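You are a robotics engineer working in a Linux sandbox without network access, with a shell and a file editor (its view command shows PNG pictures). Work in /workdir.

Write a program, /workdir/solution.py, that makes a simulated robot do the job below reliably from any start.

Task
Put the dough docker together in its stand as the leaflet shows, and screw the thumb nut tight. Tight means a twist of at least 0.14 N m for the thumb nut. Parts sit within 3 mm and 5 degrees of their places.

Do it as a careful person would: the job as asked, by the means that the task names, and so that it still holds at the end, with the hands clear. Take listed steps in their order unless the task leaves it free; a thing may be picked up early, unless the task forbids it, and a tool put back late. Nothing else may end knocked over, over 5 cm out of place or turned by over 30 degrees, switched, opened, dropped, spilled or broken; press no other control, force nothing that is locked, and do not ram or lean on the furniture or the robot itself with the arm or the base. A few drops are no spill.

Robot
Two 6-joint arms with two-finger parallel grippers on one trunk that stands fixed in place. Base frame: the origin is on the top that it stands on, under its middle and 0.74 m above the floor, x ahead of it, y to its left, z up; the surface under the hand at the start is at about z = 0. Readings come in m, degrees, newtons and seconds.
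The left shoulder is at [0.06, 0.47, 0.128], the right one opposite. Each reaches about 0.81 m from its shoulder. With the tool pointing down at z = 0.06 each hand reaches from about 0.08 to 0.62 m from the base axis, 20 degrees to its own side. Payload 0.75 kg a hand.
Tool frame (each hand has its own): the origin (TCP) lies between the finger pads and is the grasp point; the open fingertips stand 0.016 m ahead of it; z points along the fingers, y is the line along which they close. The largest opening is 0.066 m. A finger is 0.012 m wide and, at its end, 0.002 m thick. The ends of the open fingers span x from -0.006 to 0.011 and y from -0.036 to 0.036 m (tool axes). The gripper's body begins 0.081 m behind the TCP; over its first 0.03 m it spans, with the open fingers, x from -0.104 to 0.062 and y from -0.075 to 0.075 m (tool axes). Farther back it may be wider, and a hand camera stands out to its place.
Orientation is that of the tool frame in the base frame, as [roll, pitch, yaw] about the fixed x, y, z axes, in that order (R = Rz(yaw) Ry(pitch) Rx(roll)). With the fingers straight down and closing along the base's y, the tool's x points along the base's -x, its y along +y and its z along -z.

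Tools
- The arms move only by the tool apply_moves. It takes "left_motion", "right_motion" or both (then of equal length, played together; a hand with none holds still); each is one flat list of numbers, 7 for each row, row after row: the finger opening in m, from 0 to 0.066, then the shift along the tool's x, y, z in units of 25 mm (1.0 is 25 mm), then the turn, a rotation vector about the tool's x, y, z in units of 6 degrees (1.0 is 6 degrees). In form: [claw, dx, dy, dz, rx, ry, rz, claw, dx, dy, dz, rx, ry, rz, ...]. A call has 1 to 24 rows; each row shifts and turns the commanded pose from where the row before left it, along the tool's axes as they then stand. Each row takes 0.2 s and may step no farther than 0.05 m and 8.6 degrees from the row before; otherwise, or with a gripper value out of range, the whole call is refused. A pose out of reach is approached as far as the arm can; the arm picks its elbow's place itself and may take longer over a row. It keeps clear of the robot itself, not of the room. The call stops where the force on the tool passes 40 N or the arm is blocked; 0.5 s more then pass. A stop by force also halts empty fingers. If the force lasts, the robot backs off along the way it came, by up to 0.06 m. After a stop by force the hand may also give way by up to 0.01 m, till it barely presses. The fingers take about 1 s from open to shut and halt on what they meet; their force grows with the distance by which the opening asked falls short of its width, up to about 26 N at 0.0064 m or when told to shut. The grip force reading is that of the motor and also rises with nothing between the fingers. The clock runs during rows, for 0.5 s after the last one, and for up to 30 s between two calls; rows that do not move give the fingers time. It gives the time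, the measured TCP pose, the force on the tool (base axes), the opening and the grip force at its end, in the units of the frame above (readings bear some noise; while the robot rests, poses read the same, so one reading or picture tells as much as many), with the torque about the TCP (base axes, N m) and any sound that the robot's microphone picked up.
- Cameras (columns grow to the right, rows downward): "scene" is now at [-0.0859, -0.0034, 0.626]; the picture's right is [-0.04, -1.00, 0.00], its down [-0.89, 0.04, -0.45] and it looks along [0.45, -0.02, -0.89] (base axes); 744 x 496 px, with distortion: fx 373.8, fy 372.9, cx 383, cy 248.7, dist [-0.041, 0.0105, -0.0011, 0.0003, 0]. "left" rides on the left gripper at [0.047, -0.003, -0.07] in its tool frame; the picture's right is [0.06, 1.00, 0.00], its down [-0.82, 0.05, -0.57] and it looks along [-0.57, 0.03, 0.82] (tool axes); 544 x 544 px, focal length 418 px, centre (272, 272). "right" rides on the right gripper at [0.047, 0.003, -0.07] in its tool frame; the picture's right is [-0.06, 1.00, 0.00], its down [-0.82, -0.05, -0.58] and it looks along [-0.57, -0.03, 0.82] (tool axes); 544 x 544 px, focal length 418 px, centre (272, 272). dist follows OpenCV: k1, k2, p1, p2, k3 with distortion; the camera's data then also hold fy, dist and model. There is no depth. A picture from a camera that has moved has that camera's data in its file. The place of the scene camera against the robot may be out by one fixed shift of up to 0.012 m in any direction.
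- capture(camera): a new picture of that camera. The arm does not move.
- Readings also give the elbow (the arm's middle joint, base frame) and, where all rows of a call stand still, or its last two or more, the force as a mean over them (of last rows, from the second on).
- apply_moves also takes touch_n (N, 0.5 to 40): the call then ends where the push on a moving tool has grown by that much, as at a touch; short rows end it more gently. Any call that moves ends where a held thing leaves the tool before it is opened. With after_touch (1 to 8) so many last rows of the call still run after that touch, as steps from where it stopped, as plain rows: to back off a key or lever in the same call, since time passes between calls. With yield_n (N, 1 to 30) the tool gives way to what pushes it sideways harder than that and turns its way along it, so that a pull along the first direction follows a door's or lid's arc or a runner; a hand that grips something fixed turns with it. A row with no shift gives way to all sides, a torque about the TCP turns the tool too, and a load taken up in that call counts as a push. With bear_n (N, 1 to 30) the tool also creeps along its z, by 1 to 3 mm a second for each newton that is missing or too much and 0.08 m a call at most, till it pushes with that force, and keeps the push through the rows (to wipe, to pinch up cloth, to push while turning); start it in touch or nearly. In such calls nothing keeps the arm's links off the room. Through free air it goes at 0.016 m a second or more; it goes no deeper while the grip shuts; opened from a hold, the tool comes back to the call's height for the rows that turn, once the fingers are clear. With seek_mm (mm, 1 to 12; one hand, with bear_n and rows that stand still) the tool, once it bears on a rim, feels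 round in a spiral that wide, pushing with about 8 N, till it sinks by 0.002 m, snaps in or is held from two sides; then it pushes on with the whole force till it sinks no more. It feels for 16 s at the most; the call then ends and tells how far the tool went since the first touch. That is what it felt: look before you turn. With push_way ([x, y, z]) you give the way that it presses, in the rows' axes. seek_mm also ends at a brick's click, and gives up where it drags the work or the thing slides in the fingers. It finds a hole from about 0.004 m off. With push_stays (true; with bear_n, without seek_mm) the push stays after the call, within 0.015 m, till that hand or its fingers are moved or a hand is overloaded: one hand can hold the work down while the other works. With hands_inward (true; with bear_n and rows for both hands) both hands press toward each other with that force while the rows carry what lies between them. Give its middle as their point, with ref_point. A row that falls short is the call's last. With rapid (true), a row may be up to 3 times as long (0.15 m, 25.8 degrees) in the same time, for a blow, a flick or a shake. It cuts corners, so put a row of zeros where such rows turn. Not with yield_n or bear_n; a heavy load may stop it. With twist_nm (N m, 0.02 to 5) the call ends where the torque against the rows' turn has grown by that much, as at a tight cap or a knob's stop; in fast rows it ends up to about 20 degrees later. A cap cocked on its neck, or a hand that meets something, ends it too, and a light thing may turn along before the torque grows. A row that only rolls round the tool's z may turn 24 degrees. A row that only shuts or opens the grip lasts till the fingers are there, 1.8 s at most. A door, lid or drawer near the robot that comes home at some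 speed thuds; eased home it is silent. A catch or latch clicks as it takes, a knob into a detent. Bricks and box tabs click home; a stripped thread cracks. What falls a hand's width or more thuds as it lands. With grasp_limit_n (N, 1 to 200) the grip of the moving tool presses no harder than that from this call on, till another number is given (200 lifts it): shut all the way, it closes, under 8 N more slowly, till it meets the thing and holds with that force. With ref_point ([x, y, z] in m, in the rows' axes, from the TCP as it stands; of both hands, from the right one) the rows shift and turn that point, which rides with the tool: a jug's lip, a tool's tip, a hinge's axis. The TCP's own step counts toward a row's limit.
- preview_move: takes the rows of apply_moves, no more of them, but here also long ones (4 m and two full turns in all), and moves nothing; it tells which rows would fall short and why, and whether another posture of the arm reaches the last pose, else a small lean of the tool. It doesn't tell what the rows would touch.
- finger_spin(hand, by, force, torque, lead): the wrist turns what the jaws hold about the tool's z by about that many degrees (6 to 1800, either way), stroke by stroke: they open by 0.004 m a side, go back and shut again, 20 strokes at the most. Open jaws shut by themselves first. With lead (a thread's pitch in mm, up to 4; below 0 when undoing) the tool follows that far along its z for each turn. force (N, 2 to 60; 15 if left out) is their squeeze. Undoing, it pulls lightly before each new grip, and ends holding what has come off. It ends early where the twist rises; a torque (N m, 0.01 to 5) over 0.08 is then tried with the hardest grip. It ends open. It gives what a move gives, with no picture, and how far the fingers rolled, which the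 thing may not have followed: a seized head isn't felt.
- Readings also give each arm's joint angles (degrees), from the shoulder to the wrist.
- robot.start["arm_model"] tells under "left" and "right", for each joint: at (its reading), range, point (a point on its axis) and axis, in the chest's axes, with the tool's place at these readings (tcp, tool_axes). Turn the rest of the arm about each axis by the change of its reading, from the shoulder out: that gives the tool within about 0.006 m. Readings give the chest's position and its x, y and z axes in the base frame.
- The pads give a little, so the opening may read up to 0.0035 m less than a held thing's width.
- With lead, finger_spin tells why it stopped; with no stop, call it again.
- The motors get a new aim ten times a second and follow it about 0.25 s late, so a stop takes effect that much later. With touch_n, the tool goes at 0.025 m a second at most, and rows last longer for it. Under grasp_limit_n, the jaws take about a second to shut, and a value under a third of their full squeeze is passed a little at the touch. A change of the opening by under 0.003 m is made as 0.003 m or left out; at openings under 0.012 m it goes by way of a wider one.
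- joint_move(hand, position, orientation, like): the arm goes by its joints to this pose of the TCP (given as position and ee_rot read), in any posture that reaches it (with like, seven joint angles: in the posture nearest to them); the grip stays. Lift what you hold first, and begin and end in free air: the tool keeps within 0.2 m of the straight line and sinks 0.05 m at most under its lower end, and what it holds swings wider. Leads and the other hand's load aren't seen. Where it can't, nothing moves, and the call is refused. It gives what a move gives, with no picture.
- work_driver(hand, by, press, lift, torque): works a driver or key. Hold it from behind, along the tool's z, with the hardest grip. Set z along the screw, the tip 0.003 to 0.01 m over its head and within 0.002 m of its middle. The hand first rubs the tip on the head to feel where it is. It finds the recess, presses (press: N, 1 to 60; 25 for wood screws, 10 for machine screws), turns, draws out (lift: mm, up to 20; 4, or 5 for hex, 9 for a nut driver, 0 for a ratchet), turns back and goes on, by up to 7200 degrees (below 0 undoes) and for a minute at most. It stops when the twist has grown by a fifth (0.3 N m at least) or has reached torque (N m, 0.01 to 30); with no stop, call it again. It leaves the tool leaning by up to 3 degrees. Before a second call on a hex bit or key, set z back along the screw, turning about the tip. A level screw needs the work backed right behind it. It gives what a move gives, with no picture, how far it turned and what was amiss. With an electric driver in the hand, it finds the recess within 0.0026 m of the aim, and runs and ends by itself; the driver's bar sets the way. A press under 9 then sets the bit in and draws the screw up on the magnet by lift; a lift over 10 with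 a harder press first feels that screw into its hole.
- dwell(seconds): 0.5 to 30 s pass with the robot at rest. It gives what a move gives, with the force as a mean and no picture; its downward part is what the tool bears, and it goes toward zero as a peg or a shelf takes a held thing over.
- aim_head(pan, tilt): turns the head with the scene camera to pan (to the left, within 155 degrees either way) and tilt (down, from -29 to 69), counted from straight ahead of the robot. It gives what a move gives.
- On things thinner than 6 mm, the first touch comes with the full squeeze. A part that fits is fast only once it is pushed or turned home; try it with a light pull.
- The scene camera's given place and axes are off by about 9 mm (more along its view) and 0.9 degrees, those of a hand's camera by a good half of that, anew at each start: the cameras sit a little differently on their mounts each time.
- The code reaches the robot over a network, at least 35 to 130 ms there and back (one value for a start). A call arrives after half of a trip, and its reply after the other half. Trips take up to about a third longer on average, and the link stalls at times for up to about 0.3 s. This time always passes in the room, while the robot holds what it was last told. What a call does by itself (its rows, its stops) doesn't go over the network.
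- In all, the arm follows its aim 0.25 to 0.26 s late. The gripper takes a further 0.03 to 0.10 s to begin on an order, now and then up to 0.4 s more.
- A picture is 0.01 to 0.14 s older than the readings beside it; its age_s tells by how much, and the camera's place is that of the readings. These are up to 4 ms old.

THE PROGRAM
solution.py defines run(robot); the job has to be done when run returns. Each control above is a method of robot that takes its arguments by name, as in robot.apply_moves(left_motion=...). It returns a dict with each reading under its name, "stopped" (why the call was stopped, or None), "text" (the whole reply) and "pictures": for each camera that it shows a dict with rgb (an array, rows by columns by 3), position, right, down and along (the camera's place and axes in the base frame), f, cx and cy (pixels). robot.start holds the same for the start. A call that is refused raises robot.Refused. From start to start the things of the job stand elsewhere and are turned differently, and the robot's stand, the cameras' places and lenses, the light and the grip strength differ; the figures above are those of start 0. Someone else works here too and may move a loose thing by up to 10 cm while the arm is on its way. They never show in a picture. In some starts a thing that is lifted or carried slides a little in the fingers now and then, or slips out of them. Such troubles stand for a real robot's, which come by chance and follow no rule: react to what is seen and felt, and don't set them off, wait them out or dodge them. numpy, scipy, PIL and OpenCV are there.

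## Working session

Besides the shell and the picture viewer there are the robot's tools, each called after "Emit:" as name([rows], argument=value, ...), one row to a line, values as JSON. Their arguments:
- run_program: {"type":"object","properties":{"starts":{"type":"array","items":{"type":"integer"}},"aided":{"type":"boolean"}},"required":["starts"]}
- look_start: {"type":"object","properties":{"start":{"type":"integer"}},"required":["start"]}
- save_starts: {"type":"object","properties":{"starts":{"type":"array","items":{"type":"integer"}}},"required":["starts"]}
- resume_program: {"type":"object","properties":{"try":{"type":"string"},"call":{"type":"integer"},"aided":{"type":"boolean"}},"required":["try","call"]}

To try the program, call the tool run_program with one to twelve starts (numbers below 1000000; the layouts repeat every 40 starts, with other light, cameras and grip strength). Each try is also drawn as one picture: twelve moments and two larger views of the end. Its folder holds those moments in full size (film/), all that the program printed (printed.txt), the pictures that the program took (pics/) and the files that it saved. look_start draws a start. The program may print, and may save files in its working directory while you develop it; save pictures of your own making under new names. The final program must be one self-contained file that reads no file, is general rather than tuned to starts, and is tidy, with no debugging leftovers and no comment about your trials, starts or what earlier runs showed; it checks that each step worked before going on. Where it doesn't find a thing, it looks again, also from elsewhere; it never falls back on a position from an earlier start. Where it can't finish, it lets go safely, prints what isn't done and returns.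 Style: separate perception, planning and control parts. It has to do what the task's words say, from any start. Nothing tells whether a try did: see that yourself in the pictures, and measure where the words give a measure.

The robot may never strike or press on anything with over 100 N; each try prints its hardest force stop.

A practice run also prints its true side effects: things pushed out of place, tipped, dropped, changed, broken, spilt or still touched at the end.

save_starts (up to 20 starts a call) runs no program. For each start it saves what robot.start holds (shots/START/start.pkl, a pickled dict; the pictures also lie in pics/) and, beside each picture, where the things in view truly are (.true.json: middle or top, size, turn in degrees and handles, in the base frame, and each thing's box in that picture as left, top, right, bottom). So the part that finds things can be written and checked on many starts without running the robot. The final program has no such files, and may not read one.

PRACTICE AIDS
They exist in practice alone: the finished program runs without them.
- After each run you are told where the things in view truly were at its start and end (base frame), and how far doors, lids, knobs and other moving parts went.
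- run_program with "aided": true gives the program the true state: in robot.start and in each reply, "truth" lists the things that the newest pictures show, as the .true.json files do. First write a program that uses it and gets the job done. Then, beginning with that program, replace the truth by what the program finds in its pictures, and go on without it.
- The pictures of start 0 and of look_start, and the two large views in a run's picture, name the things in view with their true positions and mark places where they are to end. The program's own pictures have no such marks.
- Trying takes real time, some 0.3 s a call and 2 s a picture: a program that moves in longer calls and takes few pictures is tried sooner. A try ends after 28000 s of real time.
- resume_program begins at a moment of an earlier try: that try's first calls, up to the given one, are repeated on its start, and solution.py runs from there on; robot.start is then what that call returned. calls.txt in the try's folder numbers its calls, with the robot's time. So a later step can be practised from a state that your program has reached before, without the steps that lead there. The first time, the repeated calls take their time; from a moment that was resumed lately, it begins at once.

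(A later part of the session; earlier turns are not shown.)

Emit:
run_program(starts=[394,375,389,280,266,242,243,248,258,259,268,278], aided=true)

```text
start 394: the program ran to its end; ended at 1016 s after 839 calls; force stops 0; side effects: none; picture: runs/026_start394/film.png
truly, at the start (base frame, m): end bush middle [0.047, -0.22, 0.013], turned 138.0 degrees; pin wheel middle [-0.017, 0.237, 0.014], turned 7.0 degrees; spacer ring middle [0.17, -0.197, 0.013], turned 90.0 degrees; pin wheel middle [0.072, 0.287, 0.014], turned -90.0 degrees; spacer ring middle [0.174, -0.305, 0.013], turned 82.0 degrees; pin wheel middle [0.12, 0.146, 0.014], turned 89.0 degrees; spacer ring middle [0.097, -0.171, 0.013], turned 104.0 degrees; pin wheel middle [0.162, 0.287, 0.014], turned -90.0 degrees; spacer ring middle [0.229, -0.175, 0.013], turned -138.0 degrees; pin wheel middle [0.205, 0.193, 0.014], turned -90.0 degrees; end bush middle [-0.036, -0.302, 0.01], turned -162.0 degrees; thumb nut middle [0.075, -0.281, 0.017], turned -172.0 degrees; dough docker leaflet middle [0.388, -0.004, 0.133], turned -86.0 degrees; docker handle middle [0.167, -0.024, 0.084], turned -90.0 degrees; docker stand middle [0.167, -0.01, 0.045], turned -90.0 degrees; blue wheel board middle [0.117, 0.24, 0.004], turned -90.0 degrees
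truly, at the end (base frame, m): end bush middle [0.168, 0.06, 0.03], turned 107.0 degrees; pin wheel middle [0.167, 0.06, 0.128], turned 126.0 degrees; pin wheel middle [0.168, 0.06, 0.106], turned 4.0 degrees; pin wheel middle [0.167, 0.06, 0.084], turned 144.0 degrees; pin wheel middle [0.168, 0.06, 0.063], turned -152.0 degrees; pin wheel middle [0.168, 0.06, 0.041], turned 179.0 degrees; end bush middle [0.167, 0.06, 0.139], turned 60.0 degrees; thumb nut middle [0.167, 0.056, 0.163], turned 91.0 degrees; blue wheel board middle [0.117, 0.24, 0.004], turned -90.0 degrees; yellow parts board middle [0.107, -0.24, 0.004], turned -90.0 degrees; napkin middle [0.312, -0.521, 0.016], its own corners [[0.353, -0.553, 0.001], [0.301, -0.612, 0.016], [0.208, -0.491, 0.001], [0.41, -0.395, 0.001]], 34% lying open; docker handle middle [0.167, -0.025, 0.084], turned -90.0 degrees; dough docker leaflet middle [0.388, -0.004, 0.133], turned -86.0 degrees; docker stand middle [0.167, -0.01, 0.045], turned -90.0 degrees
Setback: the nut is not where it was on the axle.
Setback: the nut is not where it was on the axle.
Setback: the nut is not where it was on the axle.
Setback: the nut is not where it was on the axle.
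Not finished: the nut could not be screwed tight. Still to be fitted: thumb nut.

start 375: the program ran to its end; ended at 1058 s after 787 calls; force stops 0; side effects: none; picture: runs/026_start375/film.png
truly, at the start (base frame, m): end bush middle [0.043, -0.297, 0.013], turned -99.0 degrees; pin wheel middle [0.029, 0.193, 0.014], turned -90.0 degrees; spacer ring middle [0.181, -0.243, 0.013], turned -171.0 degrees; pin wheel middle [0.08, 0.276, 0.014], turned 162.0 degrees; spacer ring middle [-0.034, -0.311, 0.01], turned 94.0 degrees; pin wheel middle [0.117, 0.193, 0.014], turned -90.0 degrees; spacer ring middle [-0.007, -0.254, 0.013], turned 130.0 degrees; pin wheel middle [-0.024, 0.277, 0.012], turned -122.0 degrees; spacer ring middle [0.004, -0.173, 0.013], turned -157.0 degrees; pin wheel middle [0.231, 0.174, 0.014], turned 166.0 degrees; end bush middle [0.185, -0.317, 0.012], turned 8.0 degrees; thumb nut middle [0.234, -0.279, 0.017], turned -71.0 degrees; dough docker leaflet middle [0.384, 0.055, 0.133], turned -91.0 degrees; docker handle middle [0.167, -0.025, 0.084], turned -90.0 degrees; docker stand middle [0.167, -0.01, 0.045], turned -90.0 degrees; yellow parts board middle [0.107, -0.24, 0.004], turned -90.0 degrees
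truly, at the end (base frame, m): end bush middle [0.123, -0.29, 0.013], turned -104.0 degrees; pin wheel middle [0.166, 0.061, 0.084], turned 34.0 degrees; pin wheel middle [0.167, 0.06, 0.063], turned 29.0 degrees; spacer ring middle [-0.049, -0.285, 0.005], turned 92.0 degrees; pin wheel middle [0.167, 0.061, 0.041], turned -2.0 degrees; pin wheel middle [0.166, 0.06, 0.106], turned 28.0 degrees; pin wheel middle [0.161, 0.198, 0.014], turned 87.0 degrees; end bush middle [0.167, 0.06, 0.03], turned -139.0 degrees; thumb nut middle [0.229, -0.278, 0.017], turned -71.0 degrees; dough docker leaflet middle [0.384, 0.055, 0.133], turned -91.0 degrees; blue wheel board middle [0.117, 0.24, 0.004], turned -90.0 degrees; napkin middle [0.312, -0.521, 0.016], its own corners [[0.352, -0.553, 0.001], [0.3, -0.612, 0.016], [0.208, -0.491, 0.001], [0.41, -0.395, 0.001]], 34% lying open; yellow parts board middle [0.102, -0.238, 0.004], turned -91.0 degrees; docker handle middle [0.167, -0.024, 0.084], turned -90.0 degrees; docker stand middle [0.167, -0.01, 0.045], turned -90.0 degrees
Setback: the left arm was stopped: stopped in row 11 (left hand): the held thing left the tool; the commanded pose is now the measured one.
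Setback: the fingers missed the pin wheel.
Setback: the left arm was stopped: stopped in row 4 (left hand): the held thing left the tool; the commanded pose is now the measured one.
Setback: the fingers missed the spacer ring.
Setback: neither hand can take the spacer ring.
Setback: neither hand can take the spacer ring.
Setback: neither hand can take the spacer ring.
Setback: neither hand can take the spacer ring.
Setback: neither hand can take the spacer ring.
Setback: neither hand can take the spacer ring.
Setback: neither hand can take the spacer ring.
Setback: neither hand can take the spacer ring.
Setback: neither hand can take the spacer ring.
Setback: neither hand can take the spacer ring.
Not finished: the spacer ring could not be put on. Still to be fitted: spacer ring, pin wheel, end bush, thumb nut.

start 389: the program ran to its end; ended at 1023 s after 799 calls; force stops 0; side effects: none; picture: runs/026_start389/film.png
truly, at the start (base frame, m): end bush middle [0.186, -0.167, 0.013], turned 129.0 degrees; pin wheel middle [0.115, 0.149, 0.014], turned 142.0 degrees; spacer ring middle [0.219, -0.274, 0.013], turned -137.0 degrees; pin wheel middle [0.072, 0.287, 0.014], turned -90.0 degrees; spacer ring middle [-0.026, -0.314, 0.01], turned 131.0 degrees; pin wheel middle [0.004, 0.269, 0.014], turned 0.0 degrees; spacer ring middle [0.006, -0.241, 0.013], turned -40.0 degrees; pin wheel middle [0.148, 0.295, 0.014], turned 110.0 degrees; spacer ring middle [0.149, -0.241, 0.013], turned 13.0 degrees; pin wheel middle [0.218, 0.2, 0.014], turned -122.0 degrees; end bush middle [0.107, -0.326, 0.01], turned 109.0 degrees; thumb nut middle [0.083, -0.218, 0.017], turned 65.0 degrees; docker handle middle [0.167, -0.025, 0.084],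 turned -90.0 degrees; dough docker leaflet middle [0.389, 0.01, 0.133], turned -88.0 degrees; docker stand middle [0.167, -0.01, 0.045], turned -90.0 degrees; blue wheel board middle [0.117, 0.24, 0.004], turned -90.0 degrees
truly, at the end (base frame, m): end bush middle [0.167, 0.06, 0.03], turned 99.0 degrees; pin wheel middle [0.167, 0.06, 0.084], turned -117.0 degrees; pin wheel middle [0.167, 0.06, 0.106], turned 2.0 degrees; pin wheel middle [0.167, 0.06, 0.128], turned 120.0 degrees; pin wheel middle [0.168, 0.06, 0.063], turned -89.0 degrees; pin wheel middle [0.168, 0.06, 0.041], turned -170.0 degrees; end bush middle [0.168, 0.06, 0.139], turned -36.0 degrees; thumb nut middle [0.167, 0.06, 0.154], turned 6.0 degrees; yellow parts board middle [0.111, -0.247, 0.004], turned -83.0 degrees; blue wheel board middle [0.117, 0.24, 0.004], turned -90.0 degrees; napkin middle [0.312, -0.521, 0.016], its own corners [[0.352, -0.553, 0.001], [0.3, -0.612, 0.016], [0.208, -0.491, 0.001], [0.41, -0.395, 0.001]], 34% lying open; docker handle middle [0.167, -0.025, 0.084], turned -90.0 degrees; dough docker leaflet middle [0.389, 0.01, 0.133], turned -88.0 degrees; docker stand middle [0.167, -0.01, 0.045], turned -90.0 degrees
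Setback: the spacer ring is no longer where it was.
The docker is put together; the nut was tightened with 0.20 N m.

start 280: the program ran to its end; ended at 1389 s after 1031 calls; force stops 0; side effects: none; picture: runs/026_start280/film.png
truly, at the start (base frame, m): end bush middle [0.09, -0.158, 0.009], turned 36.0 degrees; pin wheel middle [-0.022, 0.212, 0.013], turned 72.0 degrees; spacer ring middle [0.133, -0.214, 0.013], turned -12.0 degrees; pin wheel middle [-0.008, 0.302, 0.014], turned 21.0 degrees; spacer ring middle [0.054, -0.313, 0.013], turned -81.0 degrees; pin wheel middle [0.069, 0.164, 0.014], turned 89.0 degrees; spacer ring middle [0.199, -0.312, 0.013], turned 81.0 degrees; pin wheel middle [0.162, 0.287, 0.014], turned -90.0 degrees; spacer ring middle [-0.021, -0.308, 0.01], turned -62.0 degrees; pin wheel middle [0.203, 0.159, 0.014], turned -170.0 degrees; end bush middle [0.073, -0.22, 0.013], turned 73.0 degrees; thumb nut middle [0.008, -0.171, 0.017], turned -114.0 degrees; dough docker leaflet middle [0.389, 0.037, 0.133], turned -87.0 degrees; docker handle middle [0.167, -0.024, 0.084], turned -90.0 degrees; docker stand middle [0.167, -0.01, 0.045], turned -90.0 degrees; yellow parts board middle [0.12, -0.243, 0.004], turned -91.0 degrees
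truly, at the end (base frame, m): end bush middle [0.168, 0.06, 0.139], turned 3.0 degrees; pin wheel middle [0.167, 0.06, 0.106], turned -121.0 degrees; pin wheel middle [0.168, 0.06, 0.084], turned -116.0 degrees; pin wheel middle [0.167, 0.06, 0.063], turned 150.0 degrees; pin wheel middle [0.167, 0.06, 0.128], turned 91.0 degrees; pin wheel middle [0.167, 0.06, 0.041], turned -150.0 degrees; end bush middle [0.168, 0.06, 0.03], turned -21.0 degrees; thumb nut middle [0.167, 0.06, 0.154], turned -165.0 degrees; blue wheel board middle [0.117, 0.24, 0.004], turned -90.0 degrees; yellow parts board middle [0.121, -0.244, 0.004], turned -91.0 degrees; napkin middle [0.312, -0.521, 0.016], its own corners [[0.353, -0.553, 0.001], [0.301, -0.612, 0.016], [0.208, -0.491, 0.001], [0.41, -0.395, 0.001]], 34% lying open; dough docker leaflet middle [0.389, 0.037, 0.133], turned -87.0 degrees; docker handle middle [0.167, -0.025, 0.084], turned -90.0 degrees; docker stand middle [0.167, -0.01, 0.045], turned -90.0 degrees
Setback: there is no end bush where one seemed to lie.
Setback: the left arm was stopped: stopped in row 4 (left hand): the held thing left the tool; the commanded pose is now the measured one.
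Setback: the pin wheel does not sit well in the fingers.
Setback: the end bush is no longer where it was.
Setback: neither hand can take the end bush.
Setback: the end bush is no longer where it was.
Setback: neither hand can take the end bush.
Setback: the end bush is no longer where it was.
Setback: neither hand can take the end bush.
Setback: the nut is not where it was on the axle.
The docker is put together; the nut was tightened with 0.19 N m.

start 266: the program ran to its end; ended at 1662 s after 1398 calls; force stops 0; side effects: none; picture: runs/026_start266/film.png
truly, at the start (base frame, m): end bush middle [0.215, -0.3, 0.01], turned -30.0 degrees; pin wheel middle [-0.014, 0.301, 0.014], turned 37.0 degrees; spacer ring middle [-0.015, -0.301, 0.01], turned 163.0 degrees; pin wheel middle [0.065, 0.288, 0.014], turned -90.0 degrees; spacer ring middle [0.162, -0.253, 0.013], turned -51.0 degrees; pin wheel middle [0.03, 0.186, 0.014], turned 33.0 degrees; spacer ring middle [0.117, -0.313, 0.01], turned 56.0 degrees; pin wheel middle [0.155, 0.288, 0.014], turned -90.0 degrees; spacer ring middle [-0.032, -0.179, 0.01], turned -90.0 degrees; pin wheel middle [0.176, 0.152, 0.014], turned -87.0 degrees; end bush middle [0.196, -0.166, 0.013], turned -68.0 degrees; thumb nut middle [0.247, -0.156, 0.014], turned -3.0 degrees; dough docker leaflet middle [0.393, 0.097, 0.133], turned -95.0 degrees; docker handle middle [0.167, -0.024, 0.084], turned -90.0 degrees; docker stand middle [0.167, -0.01, 0.045], turned -90.0 degrees; yellow parts board middle [0.115, -0.232, 0.004], turned -81.0 degrees
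truly, at the end (base frame, m): end bush middle [0.166, 0.06, 0.03], turned 160.0 degrees; pin wheel middle [-0.014, 0.301, 0.014], turned 37.0 degrees; pin wheel middle [0.167, 0.061, 0.084], turned 0.0 degrees; pin wheel middle [0.166, 0.06, 0.106], turned 0.0 degrees; pin wheel middle [0.167, 0.061, 0.063], turned 91.0 degrees; spacer ring middle [-0.081, -0.1, 0.005], turned -97.0 degrees; pin wheel middle [0.166, 0.061, 0.041], turned 4.0 degrees; end bush middle [0.196, -0.166, 0.013], turned -67.0 degrees; thumb nut middle [0.247, -0.155, 0.014], turned -5.0 degrees; dough docker leaflet middle [0.393, 0.097, 0.133], turned -95.0 degrees; yellow parts board middle [0.116, -0.233, 0.004], turned -80.0 degrees; blue wheel board middle [0.11, 0.241, 0.004], turned -90.0 degrees; napkin middle [0.312, -0.521, 0.016], its own corners [[0.353, -0.553, 0.001], [0.301, -0.612, 0.016], [0.208, -0.491, 0.001], [0.41, -0.395, 0.001]], 34% lying open; docker handle middle [0.167, -0.024, 0.084], turned -90.0 degrees; docker stand middle [0.167, -0.01, 0.045], turned -90.0 degrees
Setback: there is no spacer ring where one seemed to lie.
Setback: there is no spacer ring where one seemed to lie.
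Setback: there is no spacer ring where one seemed to lie.
Setback: there is no spacer ring where one seemed to lie.
Setback: the right arm finds no way.
Setback: the right arm finds no way.
Setback: the right arm finds no way.
Setback: the right arm finds no way.
Setback: the right arm finds no way.
Setback: the right arm finds no way.
Setback: the right arm finds no way.
Setback: the right arm finds no way.
Not finished: the spacer ring could not be put on. Still to be fitted: spacer ring, pin wheel, end bush, thumb nut.

start 242: the program ran to its end; ended at 1082 s after 813 calls; force stops 0; side effects: none; picture: runs/026_start242/film.png
truly, at the start (base frame, m): end bush middle [0.214, -0.292, 0.013], turned 121.0 degrees; pin wheel middle [0.023, 0.208, 0.014], turned -147.0 degrees; spacer ring middle [0.014, -0.327, 0.01], turned 2.0 degrees; pin wheel middle [0.072, 0.287, 0.014], turned -90.0 degrees; spacer ring middle [0.107, -0.159, 0.01], turned 20.0 degrees; pin wheel middle [0.122, 0.165, 0.014], turned 171.0 degrees; spacer ring middle [0.05, -0.242, 0.013], turned -118.0 degrees; pin wheel middle [0.162, 0.287, 0.014], turned -90.0 degrees; spacer ring middle [0.101, -0.314, 0.013], turned -22.0 degrees; pin wheel middle [0.205, 0.193, 0.014], turned -90.0 degrees; end bush middle [0.145, -0.265, 0.013], turned -16.0 degrees; thumb nut middle [0.179, -0.211, 0.017], turned -15.0 degrees; dough docker leaflet middle [0.387, 0.092, 0.133], turned -89.0 degrees; docker handle middle [0.167, -0.025, 0.084], turned -90.0 degrees; docker stand middle [0.167, -0.01, 0.045], turned -90.0 degrees; yellow parts board middle [0.107, -0.24, 0.004], turned -90.0 degrees
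truly, at the end (base frame, m): end bush middle [0.166, 0.06, 0.03], turned -53.0 degrees; pin wheel middle [0.166, 0.06, 0.128], turned -62.0 degrees; pin wheel middle [0.167, 0.059, 0.106], turned 7.0 degrees; pin wheel middle [0.166, 0.06, 0.084], turned -116.0 degrees; pin wheel middle [0.166, 0.059, 0.063], turned 179.0 degrees; pin wheel middle [0.166, 0.06, 0.041], turned -89.0 degrees; end bush middle [0.166, 0.059, 0.139], turned -137.0 degrees; thumb nut middle [0.167, 0.059, 0.154], turned 132.0 degrees; dough docker leaflet middle [0.387, 0.092, 0.133], turned -89.0 degrees; blue wheel board middle [0.117, 0.24, 0.004], turned -90.0 degrees; yellow parts board middle [0.11, -0.238, 0.004], turned -90.0 degrees; napkin middle [0.312, -0.521, 0.016], its own corners [[0.352, -0.553, 0.001], [0.3, -0.612, 0.016], [0.208, -0.491, 0.001], [0.41, -0.395, 0.001]], 34% lying open; docker handle middle [0.167, -0.025, 0.084], turned -90.0 degrees; docker stand middle [0.167, -0.01, 0.045], turned -90.0 degrees
The docker is put together; the nut was tightened with 0.19 N m.

start 243: the program ran to its end; ended at 2124 s after 1657 calls; force stops 0; side effects: none; picture: runs/026_start243/film.png
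truly, at the start (base frame, m): end bush middle [0.187, -0.264, 0.013], turned 92.0 degrees; pin wheel middle [0.057, 0.223, 0.014], turned -84.0 degrees; spacer ring middle [0.215, -0.32, 0.011], turned 37.0 degrees; pin wheel middle [0.279, 0.188, 0.014], turned 96.0 degrees; spacer ring middle [0.03, -0.217, 0.013], turned -132.0 degrees; pin wheel middle [0.145, 0.216, 0.014], turned -90.0 degrees; spacer ring middle [0.097, -0.235, 0.013], turned 154.0 degrees; pin wheel middle [0.212, 0.287, 0.014], turned -90.0 degrees; spacer ring middle [0.263, -0.278, 0.013], turned -19.0 degrees; pin wheel middle [0.024, 0.302, 0.011], turned -131.0 degrees; end bush middle [0.015, -0.157, 0.009], turned 44.0 degrees; thumb nut middle [0.011, -0.31, 0.013], turned 79.0 degrees; docker handle middle [0.217, -0.025, 0.084], turned -90.0 degrees; dough docker leaflet middle [0.434, 0.01, 0.133], turned -87.0 degrees; docker stand middle [0.217, -0.01, 0.045], turned -90.0 degrees; yellow parts board middle [0.157, -0.24, 0.004], turned -90.0 degrees
truly, at the end (base frame, m): pin wheel middle [0.217, 0.059, 0.106], turned -178.0 degrees; pin wheel middle [0.217, 0.06, 0.041], turned -61.0 degrees; pin wheel middle [0.217, 0.06, 0.084], turned 119.0 degrees; pin wheel middle [0.217, 0.06, 0.063], turned -118.0 degrees; pin wheel middle [0.217, 0.06, 0.128], turned -153.0 degrees; end bush middle [0.217, 0.06, 0.139], turned -102.0 degrees; thumb nut middle [0.192, 0.044, 0.026], turned 154.0 degrees; blue wheel board middle [0.167, 0.24, 0.004], turned -90.0 degrees; yellow parts board middle [0.157, -0.235, 0.004], turned -89.0 degrees; docker handle middle [0.217, -0.025, 0.084], turned -90.0 degrees; napkin middle [0.362, -0.521, 0.016], its own corners [[0.402, -0.553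, 0.001], [0.35, -0.612, 0.016], [0.258, -0.491, 0.001], [0.46, -0.395, 0.001]], 34% lying open; dough docker leaflet middle [0.434, 0.01, 0.133], turned -87.0 degrees; docker stand middle [0.217, -0.01, 0.045], turned -90.0 degrees
Setback: the nut is not where it was on the axle.
Setback: there is no thumb nut where one seemed to lie.
Setback: there is no thumb nut where one seemed to lie.
Setback: the thumb nut is no longer where it was.
Setback: there is no thumb nut where one seemed to lie.
Setback: the thumb nut is no longer where it was.
Setback: there is no thumb nut where one seemed to lie.
Setback: the thumb nut is no longer where it was.
Setback: neither hand can take the thumb nut.
Setback: no thumb nut is to be found.
Setback: there is no thumb nut where one seemed to lie.
Setback: there is no thumb nut where one seemed to lie.
Setback: there is no thumb nut where one seemed to lie.
Not finished: the thumb nut could not be put on. Still to be fitted: thumb nut.

start 248: the program ran to its end; ended at 1055 s after 798 calls; force stops 0; side effects: none; picture: runs/026_start248/film.png
truly, at the start (base frame, m): end bush middle [0.183, -0.335, 0.013], turned 87.0 degrees; pin wheel middle [0.032, 0.146, 0.014], turned 94.0 degrees; spacer ring middle [0.064, -0.34, 0.013], turned 72.0 degrees; pin wheel middle [0.107, 0.214, 0.014], turned -105.0 degrees; spacer ring middle [0.203, -0.262, 0.013], turned -115.0 degrees; pin wheel middle [0.128, 0.127, 0.014], turned -67.0 degrees; spacer ring middle [0.091, -0.252, 0.013], turned -164.0 degrees; pin wheel middle [0.193, 0.246, 0.014], turned -89.0 degrees; spacer ring middle [0.11, -0.209, 0.01], turned 135.0 degrees; pin wheel middle [0.029, 0.218, 0.014], turned 94.0 degrees; end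 bush middle [0.263, -0.315, 0.013], turned -89.0 degrees; thumb nut middle [0.259, -0.246, 0.017], turned -54.0 degrees; docker handle middle [0.217, -0.074, 0.084], turned -90.0 degrees; dough docker leaflet middle [0.438, -0.075, 0.133], turned -90.0 degrees; yellow parts board middle [0.178, -0.289, 0.004], turned -89.0 degrees; docker stand middle [0.217, -0.06, 0.045], turned -90.0 degrees
truly, at the end (base frame, m): end bush middle [0.217, 0.01, 0.139], turned -107.0 degrees; pin wheel middle [0.217, 0.01, 0.106], turned -134.0 degrees; pin wheel middle [0.217, 0.01, 0.084], turned -29.0 degrees; pin wheel middle [0.217, 0.01, 0.063], turned 3.0 degrees; pin wheel middle [0.217, 0.01, 0.041], turned -177.0 degrees; pin wheel middle [0.217, 0.01, 0.128], turned -89.0 degrees; end bush middle [0.217, 0.01, 0.03], turned 52.0 degrees; thumb nut middle [0.217, 0.01, 0.154], turned 33.0 degrees; yellow parts board middle [0.183, -0.287, 0.004], turned -90.0 degrees; docker handle middle [0.217, -0.075, 0.084], turned -90.0 degrees; dough docker leaflet middle [0.438, -0.075, 0.133], turned -90.0 degrees; blue wheel board middle [0.149, 0.198, 0.004], turned -89.0 degrees; docker stand middle [0.217, -0.06, 0.045], turned -90.0 degrees; napkin middle [0.362, -0.571, 0.016], its own corners [[0.403, -0.603, 0.001], [0.351, -0.662, 0.016], [0.258, -0.541, 0.001], [0.46, -0.445, 0.001]], 34% lying open
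The docker is put together; the nut was tightened with 0.19 N m.

start 258: the program ran to its end; ended at 920 s after 732 calls; force stops 0; side effects: none; picture: runs/026_start258/film.png
truly, at the start (base frame, m): end bush middle [0.223, -0.167, 0.013], turned 133.0 degrees; pin wheel middle [0.133, 0.146, 0.014], turned -163.0 degrees; spacer ring middle [0.097, -0.157, 0.01], turned 173.0 degrees; pin wheel middle [0.069, 0.272, 0.014], turned -15.0 degrees; spacer ring middle [0.042, -0.233, 0.013], turned 134.0 degrees; pin wheel middle [-0.007, 0.273, 0.014], turned -14.0 degrees; spacer ring middle [0.205, -0.325, 0.01], turned 178.0 degrees; pin wheel middle [0.01, 0.198, 0.014], turned 84.0 degrees; spacer ring middle [0.018, -0.187, 0.013], turned -155.0 degrees; pin wheel middle [0.205, 0.193, 0.014], turned -90.0 degrees; end bush middle [0.121, -0.215, 0.013], turned -148.0 degrees; thumb nut middle [0.151, -0.277, 0.017], turned -78.0 degrees; dough docker leaflet middle [0.381, 0.064, 0.133], turned -86.0 degrees; docker handle middle [0.167, -0.024, 0.084], turned -90.0 degrees; docker stand middle [0.167, -0.01, 0.045], turned -90.0 degrees; blue wheel board middle [0.117, 0.24, 0.004], turned -90.0 degrees
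truly, at the end (base frame, m): end bush middle [0.167, 0.06, 0.03], turned 89.0 degrees; pin wheel middle [0.166, 0.06, 0.063], turned -83.0 degrees; pin wheel middle [0.166, 0.06, 0.084], turned 60.0 degrees; pin wheel middle [0.166, 0.06, 0.128], turned 95.0 degrees; pin wheel middle [0.166, 0.06, 0.106], turned -148.0 degrees; pin wheel middle [0.166, 0.06, 0.041], turned -178.0 degrees; end bush middle [0.166, 0.06, 0.139], turned 134.0 degrees; thumb nut middle [0.167, 0.06, 0.161], turned 27.0 degrees; docker handle middle [0.167, -0.025, 0.084], turned -90.0 degrees; docker stand middle [0.167, -0.01, 0.045], turned -90.0 degrees; dough docker leaflet middle [0.381, 0.064, 0.133], turned -86.0 degrees; blue wheel board middle [0.117, 0.24, 0.004], turned -90.0 degrees; yellow parts board middle [0.099, -0.236, 0.004], turned -91.0 degrees
Setback: the right arm cannot reach that far.
While withdrawing: the right arm cannot reach that far.
Setback: the right arm cannot reach that far.
While withdrawing: the right arm cannot reach that far.
Setback: the right arm cannot reach that far.
While withdrawing: the right arm cannot reach that far.
Setback: the right arm cannot reach that far.
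While withdrawing: the right arm cannot reach that far.
Setback: the right arm cannot reach that far.
While withdrawing: the right arm cannot reach that far.
Setback: the right arm cannot reach that far.
While withdrawing: the right arm cannot reach that far.
Setback: the right arm cannot reach that far.
While withdrawing: the right arm cannot reach that far.
Setback: the right arm cannot reach that far.
While withdrawing: the right arm cannot reach that far.
Setback: the right arm cannot reach that far.
While withdrawing: the right arm cannot reach that far.
Setback: the right arm cannot reach that far.
While withdrawing: the right arm cannot reach that far.
Setback: the right arm cannot reach that far.
While withdrawing: the right arm cannot reach that far.
Setback: the right arm cannot reach that far.
While withdrawing: the right arm cannot reach that far.
Setback: the right arm cannot reach that far.
While withdrawing: the right arm cannot reach that far.
While withdrawing: the right arm cannot reach that far.
Not finished: the thumb nut could not be put on. Still to be fitted: thumb nut.
Setback: the right arm cannot reach that far.
While withdrawing: the right arm cannot reach that far.

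start 259: the program ran to its end; ended at 1570 s after 1297 calls; force stops 0; side effects: none; picture: runs/026_start259/film.png
truly, at the start (base frame, m): end bush middle [0.088, -0.322, 0.01], turned -59.0 degrees; pin wheel middle [0.016, 0.273, 0.014], turned -74.0 degrees; spacer ring middle [0.168, -0.313, 0.013], turned 29.0 degrees; pin wheel middle [0.098, 0.29, 0.014], turned -176.0 degrees; spacer ring middle [0.137, -0.224, 0.013], turned -50.0 degrees; pin wheel middle [0.09, 0.157, 0.014], turned -109.0 degrees; spacer ring middle [0.098, -0.205, 0.013], turned -13.0 degrees; pin wheel middle [0.175, 0.295, 0.014], turned -55.0 degrees; spacer ring middle [0.199, -0.171, 0.013], turned -102.0 degrees; pin wheel middle [0.233, 0.205, 0.014], turned -118.0 degrees; end bush middle [-0.006, -0.308, 0.013], turned -48.0 degrees; thumb nut middle [-0.022, -0.168, 0.017], turned -68.0 degrees; dough docker leaflet middle [0.388, -0.004, 0.133], turned -92.0 degrees; docker handle middle [0.167, -0.024, 0.084], turned -90.0 degrees; docker stand middle [0.167, -0.01, 0.045], turned -90.0 degrees; blue wheel board middle [0.117, 0.24, 0.004], turned -90.0 degrees
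truly, at the end (base frame, m): end bush middle [0.167, 0.06, 0.03], turned 163.0 degrees; pin wheel middle [0.167, 0.06, 0.128], turned -1.0 degrees; spacer ring middle [0.167, 0.06, 0.074], turned -122.0 degrees; pin wheel middle [0.167, 0.06, 0.084], turned -61.0 degrees; spacer ring middle [0.167, 0.06, 0.095], turned -169.0 degrees; pin wheel middle [0.167, 0.06, 0.106], turned -58.0 degrees; spacer ring middle [0.167, 0.059, 0.117], turned -91.0 degrees; pin wheel middle [0.167, 0.059, 0.063], turned 118.0 degrees; spacer ring middle [0.167, 0.06, 0.052], turned -123.0 degrees; pin wheel middle [0.167, 0.06, 0.041], turned -89.0 degrees; end bush middle [0.168, 0.06, 0.139], turned -177.0 degrees; thumb nut middle [0.176, 0.071, 0.155], turned 161.0 degrees; blue wheel board middle [0.117, 0.24, 0.004], turned -90.0 degrees; yellow parts board middle [0.107, -0.24, 0.004], turned -90.0 degrees; napkin middle [0.312, -0.521, 0.016], its own corners [[0.353, -0.553, 0.001], [0.301, -0.612, 0.016], [0.208, -0.491, 0.001], [0.41, -0.395, 0.001]], 34% lying open; docker handle middle [0.167, -0.025, 0.084], turned -90.0 degrees
Setback: there is no pin wheel where one seemed to lie.
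Setback: the right arm cannot reach that far.
Setback: the right arm cannot reach that far.
Setback: the thumb nut is no longer where it was.
Setback: there is no thumb nut where one seemed to lie.
Setback: there is no thumb nut where one seemed to lie.
Setback: there is no thumb nut where one seemed to lie.
Setback: there is no thumb nut where one seemed to lie.
Setback: there is no thumb nut where one seemed to lie.
Setback: the thumb nut is no longer where it was.
Setback: there is no thumb nut where one seemed to lie.
Setback: there is no thumb nut where one seemed to lie.
Setback: no thumb nut is to be found.
Not finished: the thumb nut could not be put on. Still to be fitted: thumb nut.

start 268: the program ran to its end; ended at 1094 s after 797 calls; force stops 0; side effects: none; picture: runs/026_start268/film.png
truly, at the start (base frame, m): end bush middle [0.102, -0.228, 0.013], turned 66.0 degrees; pin wheel middle [0.056, 0.165, 0.014], turned -2.0 degrees; spacer ring middle [0.022, -0.348, 0.01], turned -5.0 degrees; pin wheel middle [0.062, 0.249, 0.014], turned -1.0 degrees; spacer ring middle [0.236, -0.353, 0.01], turned 59.0 degrees; pin wheel middle [0.153, 0.096, 0.014], turned 163.0 degrees; spacer ring middle [0.207, -0.251, 0.013], turned 40.0 degrees; pin wheel middle [0.15, 0.206, 0.014], turned -34.0 degrees; spacer ring middle [0.295, -0.264, 0.01], turned 148.0 degrees; pin wheel middle [0.276, 0.116, 0.014], turned -31.0 degrees; end bush middle [0.127, -0.313, 0.013], turned 133.0 degrees; thumb nut middle [0.287, -0.207, 0.017], turned 112.0 degrees; docker handle middle [0.217, -0.075, 0.084], turned -90.0 degrees; dough docker leaflet middle [0.432, -0.066, 0.133], turned -92.0 degrees; docker stand middle [0.217, -0.06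, 0.045], turned -90.0 degrees; yellow parts board middle [0.155, -0.268, 0.004], turned -93.0 degrees
truly, at the end (base frame, m): end bush middle [0.217, 0.009, 0.139], turned -38.0 degrees; pin wheel middle [0.217, 0.01, 0.128], turned 63.0 degrees; pin wheel middle [0.217, 0.01, 0.106], turned 91.0 degrees; pin wheel middle [0.217, 0.01, 0.063], turned -87.0 degrees; pin wheel middle [0.217, 0.01, 0.084], turned 66.0 degrees; pin wheel middle [0.217, 0.01, 0.041], turned 11.0 degrees; end bush middle [0.217, 0.01, 0.03], turned -25.0 degrees; thumb nut middle [0.217, 0.01, 0.154], turned 140.0 degrees; yellow parts board middle [0.161, -0.268, 0.004], turned -92.0 degrees; docker handle middle [0.217, -0.075, 0.084], turned -90.0 degrees; blue wheel board middle [0.167, 0.19, 0.004], turned -90.0 degrees; dough docker leaflet middle [0.432, -0.066, 0.133], turned -92.0 degrees; docker stand middle [0.217, -0.06, 0.045], turned -90.0 degrees; napkin middle [0.362, -0.571, 0.016], its own corners [[0.402, -0.603, 0.001], [0.35, -0.662, 0.016], [0.258, -0.541, 0.001], [0.46, -0.445, 0.001]], 34% lying open
Setback: there is no pin wheel where one seemed to lie.
The docker is put together; the nut was tightened with 0.21 N m.

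start 278: the program ran to its end; ended at 1055 s after 815 calls; force stops 0; side effects: none; picture: runs/026_start278/film.png
truly, at the start (base frame, m): end bush middle [0.115, -0.304, 0.013], turned 36.0 degrees; pin wheel middle [0.029, 0.193, 0.014], turned -90.0 degrees; spacer ring middle [0.069, -0.159, 0.01], turned -93.0 degrees; pin wheel middle [0.052, 0.271, 0.014], turned -89.0 degrees; spacer ring middle [0.248, -0.213, 0.01], turned -25.0 degrees; pin wheel middle [0.117, 0.193, 0.014], turned -90.0 degrees; spacer ring middle [0.081, -0.21, 0.013], turned 43.0 degrees; pin wheel middle [0.135, 0.286, 0.014], turned 127.0 degrees; spacer ring middle [-0.035, -0.222, 0.01], turned 20.0 degrees; pin wheel middle [0.221, 0.189, 0.014], turned 163.0 degrees; end bush middle [0.024, -0.259, 0.013], turned -106.0 degrees; thumb nut middle [0.183, -0.305, 0.017], turned -50.0 degrees; dough docker leaflet middle [0.394, 0.06, 0.133], turned -96.0 degrees; docker handle middle [0.167, -0.025, 0.084], turned -90.0 degrees; docker stand middle [0.167, -0.01, 0.045], turned -90.0 degrees; yellow parts board middle [0.107, -0.24, 0.004], turned -90.0 degrees
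truly, at the end (base frame, m): end bush middle [0.167, 0.06, 0.03], turned -113.0 degrees; pin wheel middle [0.167, 0.06, 0.128], turned 55.0 degrees; pin wheel middle [0.167, 0.06, 0.106], turned -1.0 degrees; pin wheel middle [0.167, 0.06, 0.084], turned 27.0 degrees; pin wheel middle [0.167, 0.06, 0.063], turned -91.0 degrees; pin wheel middle [0.167, 0.06, 0.041], turned 57.0 degrees; end bush middle [0.167, 0.06, 0.139], turned -171.0 degrees; thumb nut middle [0.167, 0.06, 0.154], turned 113.0 degrees; dough docker leaflet middle [0.394, 0.06, 0.133], turned -96.0 degrees; blue wheel board middle [0.117, 0.24, 0.004], turned -90.0 degrees; yellow parts board middle [0.105, -0.238, 0.004], turned -91.0 degrees; napkin middle [0.312, -0.521, 0.016], its own corners [[0.352, -0.553, 0.001], [0.3, -0.612, 0.016], [0.208, -0.491, 0.001], [0.41, -0.395, 0.001]], 34% lying open; docker handle middle [0.167, -0.025, 0.084], turned -90.0 degrees; docker stand middle [0.167, -0.01, 0.045], turned -90.0 degrees
The docker is put together; the nut was tightened with 0.19 N m.
```

```bash
cd /workdir/runs; for s in 394 258; do echo == $s; awk '/===== 11 thumb/{f=1} f' 026_start$s/say.txt | grep -v "settle\|    wind" | head -42 | cut -c1-150; done
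```

```text
== 394
856 #128 ===== 11 thumb nut [ 129.5 -273.5   14. ] s0.10 loose 1
865 #130 inspect right [ 132.5 -276.4   16.6] off [ 3.  -2.9  2.6] tilt 0 s0.75 2
870 #130   grasp True 42.0 [ 70.  -8. 135.  -3.  66.   6.]
871 #131   again [-0.4 -0.4  0.3] s0.62
878 #131   gap 25.5 expect p[ 3.1 -0.3 12.1] lean 12.3 roll -0.0 s0.00
882 #132   held p[ 3.6  0.  12.2] lean 11.9 roll -0.3 s0.75 gap 24.9
886 #132 at axle [ 73.  37.  42.   8. 102.  97.] [array([ 9., 17., 42.]), array([18., -2., 44.])]
887 #133   held p[ 3.4  0.  12.2] lean 12.1 roll 0.6 s0.71 gap 24.9
887 #133   tip [-1.2  1.9  0. ] 13.1
894 #133   hover [-0.8  0.6 -0.9]
895 #133   down [0.5 2.1 3.2] [5.5, 17.9, 12.2]
896 #133   down [-0.   2.   3.2] [5.6, 13.8, 13.3]
896 #133   down [-0.2  1.9  3.1] [-3.9, -14.7, 1.3]
898 #134   held p[ 3.5  0.  12.1] lean 11.8 roll 0.6 s0.76 gap 24.9
898 #134   on [ 0.2 -1.8 -3. ]
904 #135 stack [ 1.1 -4.  -0.3] s0.55 sight 23
906 #136 stack [ 1.  -4.2 -0.1] s0.69 sight 11
906 #136 screw left lean 0.0
922 #136 friction [ 0.012  0.037  0.027 -0.009  0.009]
924 #137 nut [175.4  53.  159.8] tilt 0.6 s0.47
927 #137 SETBACK the nut is not where it was on the axle
933 #138 stack [ 0.  -2.   1.8] s0.62 sight 31
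933 #138 screw left lean 0.0
949 #138 friction [ 0.02  -0.013  0.053  0.027  0.017]
951 #139 nut [175.6  52.9 159.2] tilt 0.9 s0.37
953 #139 SETBACK the nut is not where it was on the axle
960 #140 stack [ 0.  -2.2  1.7] s0.61 sight 32
960 #140 screw left lean 0.0
975 #140 friction [0.018 0.028 0.017 0.035 0.035]
977 #141 nut [175.4  53.  160.1] tilt 0.9 s0.47
980 #141 SETBACK the nut is not where it was on the axle
986 #142 stack [-0.1 -2.1  1.5] s0.57 sight 32
986 #142 screw left lean 0.0
1002 #142 friction [ 0.032  0.007  0.007  0.024 -0.014]
1004 #143 nut [175.2  52.9 160. ] tilt 0.6 s0.49
1006 #143 SETBACK the nut is not where it was on the axle
1013 #144 stack [ 0.1 -1.9  1.5] s0.61 sight 32
1013 #144 GAVE UP the nut could not be screwed tight
1016 #144 END cpu 99
== 258
869 #129 ===== 11 thumb nut [ 146. -269.   14.] s0.15 loose 1
880 #131 inspect right [ 150.  -275.4   16.6] off [ 4.  -6.4  2.6] tilt 0 s0.67 2
885 #131   grasp True 42.0 [  71.  -31.  149.   -4.   46. -161.]
886 #132   again [-0.   0.2  0.8] s0.56
892 #132   gap 25.5 expect p[ 4.  -0.2 12.8] lean 11.7 roll -0.8 s0.00
896 #133   held p[ 5.  -0.  11.6] lean 11.6 roll -0.9 s0.79 gap 25.1
905 #133 at axle [ 73.  42.  33.  13. 100.  95.] [array([19., -4., 44.]), array([17., 14., 43.])]
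906 #134   held p[ 5.3  0.  14.3] lean 14.7 roll -1.4 s0.67 gap 25.1
906 #134   tip [-0.8  1.6  0. ] 7.0
914 #134   hover [ 0.9  0.5 -3.7]
914 #134   down [ 0.1 -0.2 -5.4] [-3.8, -16.1, -6.7]
916 #134   down [ 1.1 -0.8  5.3] [0.6, 0.6, 1.1]
917 #134   down [ 1.  -0.9  5.5] [-4.7, -16.3, -4.2]
918 #135   held p[ 4.4  0.1 15.7] lean 14.9 roll -2.4 s0.72 gap 25.1
918 #135   on [-0.6  0.7 -7.1]
920 #135 SETBACK the right arm cannot reach that far
920 #135 SETBACK in recovery the right arm cannot reach that far
920 #135 SETBACK the right arm cannot reach that far
920 #135 SETBACK in recovery the right arm cannot reach that far
920 #135 SETBACK the right arm cannot reach that far
920 #135 SETBACK in recovery the right arm cannot reach that far
920 #135 SETBACK the right arm cannot reach that far
920 #135 SETBACK in recovery the right arm cannot reach that far
920 #135 SETBACK the right arm cannot reach that far
920 #135 SETBACK in recovery the right arm cannot reach that far
920 #135 SETBACK the right arm cannot reach that far
920 #135 SETBACK in recovery the right arm cannot reach that far
920 #135 SETBACK the right arm cannot reach that far
920 #135 SETBACK in recovery the right arm cannot reach that far
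920 #135 SETBACK the right arm cannot reach that far
920 #135 SETBACK in recovery the right arm cannot reach that far
920 #135 SETBACK the right arm cannot reach that far
920 #135 SETBACK in recovery the right arm cannot reach that far
920 #135 SETBACK the right arm cannot reach that far
920 #135 SETBACK in recovery the right arm cannot reach that far
920 #135 SETBACK the right arm cannot reach that far
920 #135 SETBACK in recovery the right arm cannot reach that far
920 #135 SETBACK the right arm cannot reach that far
920 #135 SETBACK in recovery the right arm cannot reach that far
920 #135 SETBACK the right arm cannot reach that far
920 #135 SETBACK in recovery the right arm cannot reach that far
920 #135 GAVE UP the thumb nut could not be put on
```

```bash
cd /workdir/runs; for s in 243 259 280; do echo == $s; awk '/===== 11 thumb/{f=1} f' 026_start$s/say.txt | grep -v "settle\|    wind" | head -36 | cut -c1-150; done
```

```text
== 243
795 #119 ===== 11 thumb nut [  12.5 -305.    14. ] s0.16 loose 1
803 #121 inspect right [  14.  -310.1   11.5] off [ 1.5 -5.1 -2.5] tilt 22 s0.88 2
808 #121   grasp False 36.0 [ 70.  -6. 144.  26.  72.  37.]
809 #122   again [-0.1  0.   0.9] s0.83
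813 #122   gap 25.6 expect p[ 2.6 -0.2 12.5] lean 57.0 roll -0.2 s0.00
817 #123   held p[ 3.1  0.  11.1] lean 56.8 roll 0.2 s0.90 gap 25.3
819 #123 lay down [ 122.6 -288.7   20.6] tilt 15
827 #124 ===== 11 thumb nut [ 107. -287.   14.] s0.10 loose 1
837 #126 inspect right [ 125.6 -287.3   16.6] off [18.6 -0.3  2.6] tilt 0 s0.79 2
842 #126   grasp True 42.0 [ 70. -10. 137.  -0.  66.  -3.]
843 #127   again [-0.4 -0.8  0.7] s0.70
850 #127   gap 25.5 expect p[ 4.5  0.2 12.5] lean 11.5 roll -0.1 s0.00
853 #128   held p[ 5.4  0.1 12.1] lean 12.3 roll -0.9 s0.72 gap 25.1
859 #128 at axle [ 72.  26.  60.   3.  83. 163.] [array([19.,  4., 44.]), array([11., 20., 42.])]
860 #129   held p[ 5.3  0.  11.9] lean 11.7 roll 0.1 s0.71 gap 25.1
860 #129   tip [0.5 0.5 0. ] 23.1
866 #129   hover [ 1.9 -0.3 -6.2]
868 #129   down [ 2.6 -0.2  0.2] [-1.1, -0.7, 4.6]
868 #129   down [ 1.9 -0.1  0.1] [2.9, 11.1, 12.5]
870 #129   down [ 0.6 -0.4 -0. ] [2.8, 8.7, 13.0]
871 #130   held p[ 5.2  0.  12.1] lean 11.8 roll 0.8 s0.69 gap 25.1
871 #130   on [-0.4  0.4 -0.1]
882 #131 stack [-4.  -1.3  0.7] s0.70 sight 31
882 #131 screw left lean 0.0
899 #131 friction [-0.001 -0.002  0.031  0.011  0.002]
900 #132 nut [215.7  58.8 161.8] tilt 2.8 s0.58
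915 #132   stroke [  69.2   15.6   79.9    0.6   84.9 -129.8] gap 24.3 twist 0.00 sunk 0.0
920 #133 nut [212.   57.7 160.8] tilt 1.5 s0.34
923 #133 SETBACK the nut is not where it was on the axle
926 #134 stack [-3.4  1.3  0.6] s0.25 sight 31
932 #135 stack [-4.5  0.6 -2.9] s0.26 sight 32
936 #136 stack [-4.   1.6  1.9] s0.30 sight 31
940 #137 SEARCH thumb nut
983 #145 ===== 11 thumb nut [ 273.5 -141.5   14. ] s0.11 loose 0
996 #147 inspect right [ 275.2 -127.8   17.3] off [ 1.7 13.7  3.3] tilt 95 s0.26 0
996 #147 SETBACK there is no thumb nut where one seemed to lie
== 259
784 #122 ===== 11 thumb nut [ -20.5 -158.    14. ] s0.08 loose 1
792 #124 inspect right [ -21.6 -163.8   16.3] off [-1.1 -5.8  2.3] tilt 0 s0.81 2
802 #124   grasp False 36.0 [  71.    4.  142.   67.   57. -135.]
802 #125   again [ 0.  -0.6 -3.2] s0.74
810 #125   gap 25.4 expect p[ 3.1  0.9 12.9] lean -53.9 roll -0.3 s0.00
814 #126   held p[ 4.6 -0.1 13.3] lean -53.2 roll -1.3 s0.93 gap 25.1
817 #126 lay down [ 145.4 -237.4   17.5] tilt 0
826 #127 ===== 11 thumb nut [ 146. -227.   14.] s0.14 loose 1
837 #129 inspect right [ 147.7 -235.5   16.5] off [ 1.7 -8.5  2.5] tilt 0 s0.71 2
842 #129   grasp True 42.0 [ 71.  -1. 128.  -3.  64.   4.]
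843 #130   again [-1.  -0.5 -0.1] s0.70
848 #130   gap 25.7 expect p[ 4.3 -0.5 12.2] lean 12.2 roll -0.0 s0.00
852 #131   held p[ 5.6  0.  13.2] lean 11.1 roll 0.3 s0.79 gap 25.1
857 #131 at axle [ 73.  46.  25.   9. 106. 100.] [array([20., -2., 45.]), array([16., 15., 44.])]
858 #132   held p[ 5.3  0.1 13.4] lean 10.9 roll -0.2 s0.74 gap 25.1
858 #132   tip [-1.3 -1.3  0. ] 16.4
861 #133   held p[ 5.3  0.  13.4] lean 11.0 roll -0.0 s0.74 gap 25.1
861 #133   tip [-1.5 -0.5  0. ] 11.9
868 #133   hover [-1.5 -1.5 -2.5]
869 #133   down [-1.6 -2.8  2. ] [-2.8, -14.0, -3.4]
870 #133   down [-0.2 -3.3  2.4] [4.1, 11.7, 13.2]
871 #133   down [-1.  -3.5  2.3] [-0.9, 1.1, 6.6]
872 #134   held p[ 5.3  0.1 13.3] lean 10.8 roll 0.0 s0.75 gap 25.1
872 #134   on [ 1.1  3.6 -2.3]
874 #134 SETBACK the right arm cannot reach that far
874 #134 SETBACK the right arm cannot reach that far
878 #135 ===== 11 thumb nut [ 221.  -159.5   14. ] s0.03 loose 1
891 #137 inspect right [ 233.4 -171.7    6.6] off [ 12.4 -12.2  -7.4] tilt 97 s0.46 0
898 #137   grasp False 66.0 [ 67.   5. 114. -14.  66.  76.]
899 #138   again [-3.4 -4.3 -1. ] s0.32
899 #138 SETBACK the thumb nut is no longer where it was
902 #139 ===== 11 thumb nut [ 219.5 -161.    14. ] s0.03 loose 1
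915 #141 inspect right [ 237.7 -166.9  -12. ] off [ 18.2  -5.9 -26. ] tilt 42 s0.28 0
915 #141 SETBACK there is no thumb nut where one seemed to lie
919 #142 SEARCH thumb nut
931 #143 ===== 11 thumb nut [ 32. 256.  14.] s0.18 loose 0
== 280
1109 #163 ===== 11 thumb nut [  23.  -174.5   14. ] s0.09 loose 1
1118 #165 inspect right [   7.2 -173.6   16.6] off [-15.8   0.9   2.6] tilt 0 s0.75 2
1123 #165   grasp True 42.0 [ 72.  -2. 137.  51.  54.  60.]
1124 #166   again [-0.3 -1.6  1.4] s0.76
1128 #166   gap 25.6 expect p[ 4.4  0.4 12.4] lean 35.9 roll 0.1 s0.00
1132 #167   held p[ 4.3 -0.  12.8] lean 34.0 roll 0.6 s0.82 gap 25.1
1135 #167 at axle [ 74.   8.  94.  23.  48. 147.] [array([ 5., 29., 48.]), array([15., 16., 55.])]
1136 #168   held p[ 4.1 -0.  12.8] lean 33.6 roll 0.1 s0.80 gap 25.1
1136 #168   tip [ 0.3 -0.6  0. ] 37.4
1140 #168   hover [ 1.  -0.7 -3.5]
1141 #168   down [ 1.3 -0.9 -2. ] [-0.7, -5.8, -0.5]
1142 #168   down [ 1.6 -2.1 -2. ] [-0.5, -2.5, 1.2]
1143 #169   held p[ 4.1  0.  11.9] lean 32.5 roll -0.4 s0.78 gap 25.0
1143 #169   on [-1.5  1.6  2.7]
1149 #170 stack [-0.2 -1.3  3. ] s0.50 sight 23
1152 #171 stack [ 0.3 -1.4  2.5] s0.60 sight 11
1152 #171 screw left lean 0.8
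1169 #171 friction [-0.009  0.031  0.026 -0.006  0.019]
1171 #172 nut [169.3  58.3 160.5] tilt 0.3 s0.78
1187 #172   stroke [  75.3   13.1   83.3   -0.1   83.8 -129.7] gap 24.8 twist 0.00 sunk 0.0
1192 #173 nut [168.5  58.2 159. ] tilt 0.4 s0.88
1205 #173   stroke [  75.2   13.1   83.4    0.2   83.4 -129.9] gap 24.8 twist 0.00 sunk 1.5
1210 #174 nut [168.5  58.3 158.1] tilt 0.9 s0.92
1224 #174   stroke [  75.3   12.8   84.4   -0.    82.7 -129.6] gap 25.1 twist 0.00 sunk 2.4
1229 #175 nut [168.5  58.5 157.3] tilt 1.1 s0.88
1242 #175   stroke [  75.    12.9   84.2    0.4   82.6 -129.7] gap 25.0 twist 0.00 sunk 3.2
1247 #176 nut [169.1  58.3 156.1] tilt 0.8 s0.85
1262 #176   stroke [  75.    12.8   84.4    0.3   82.3 -129.5] gap 24.7 twist 0.00 sunk 4.4
1267 #177 nut [169.2  58.1 155.2] tilt 0.9 s0.89
1287 #177   stroke [  75.1   12.5   85.1    0.3   81.8 -129.6] gap 24.8 twist 0.00 sunk 5.3
1292 #178 nut [168.7  58.4 154.2] tilt 0.6 s0.87
1318 #178   stroke [  75.2   13.2   84.9   -0.    81.4 -129.4] gap 24.3 twist 0.00 sunk 6.4
1322 #179 nut [168.4  58.2 153.3] tilt 0.6 s0.92
1348 #179   wind up [0.06 0.19] grip 32.2
1348 #179   stroke [ 75.   12.4  85.    0.3  81.5 -73.5] gap 24.4 twist 0.19 sunk 7.2
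1350 #180 nut [168.5  58.5 153.1] tilt 0.7 s0.52
```

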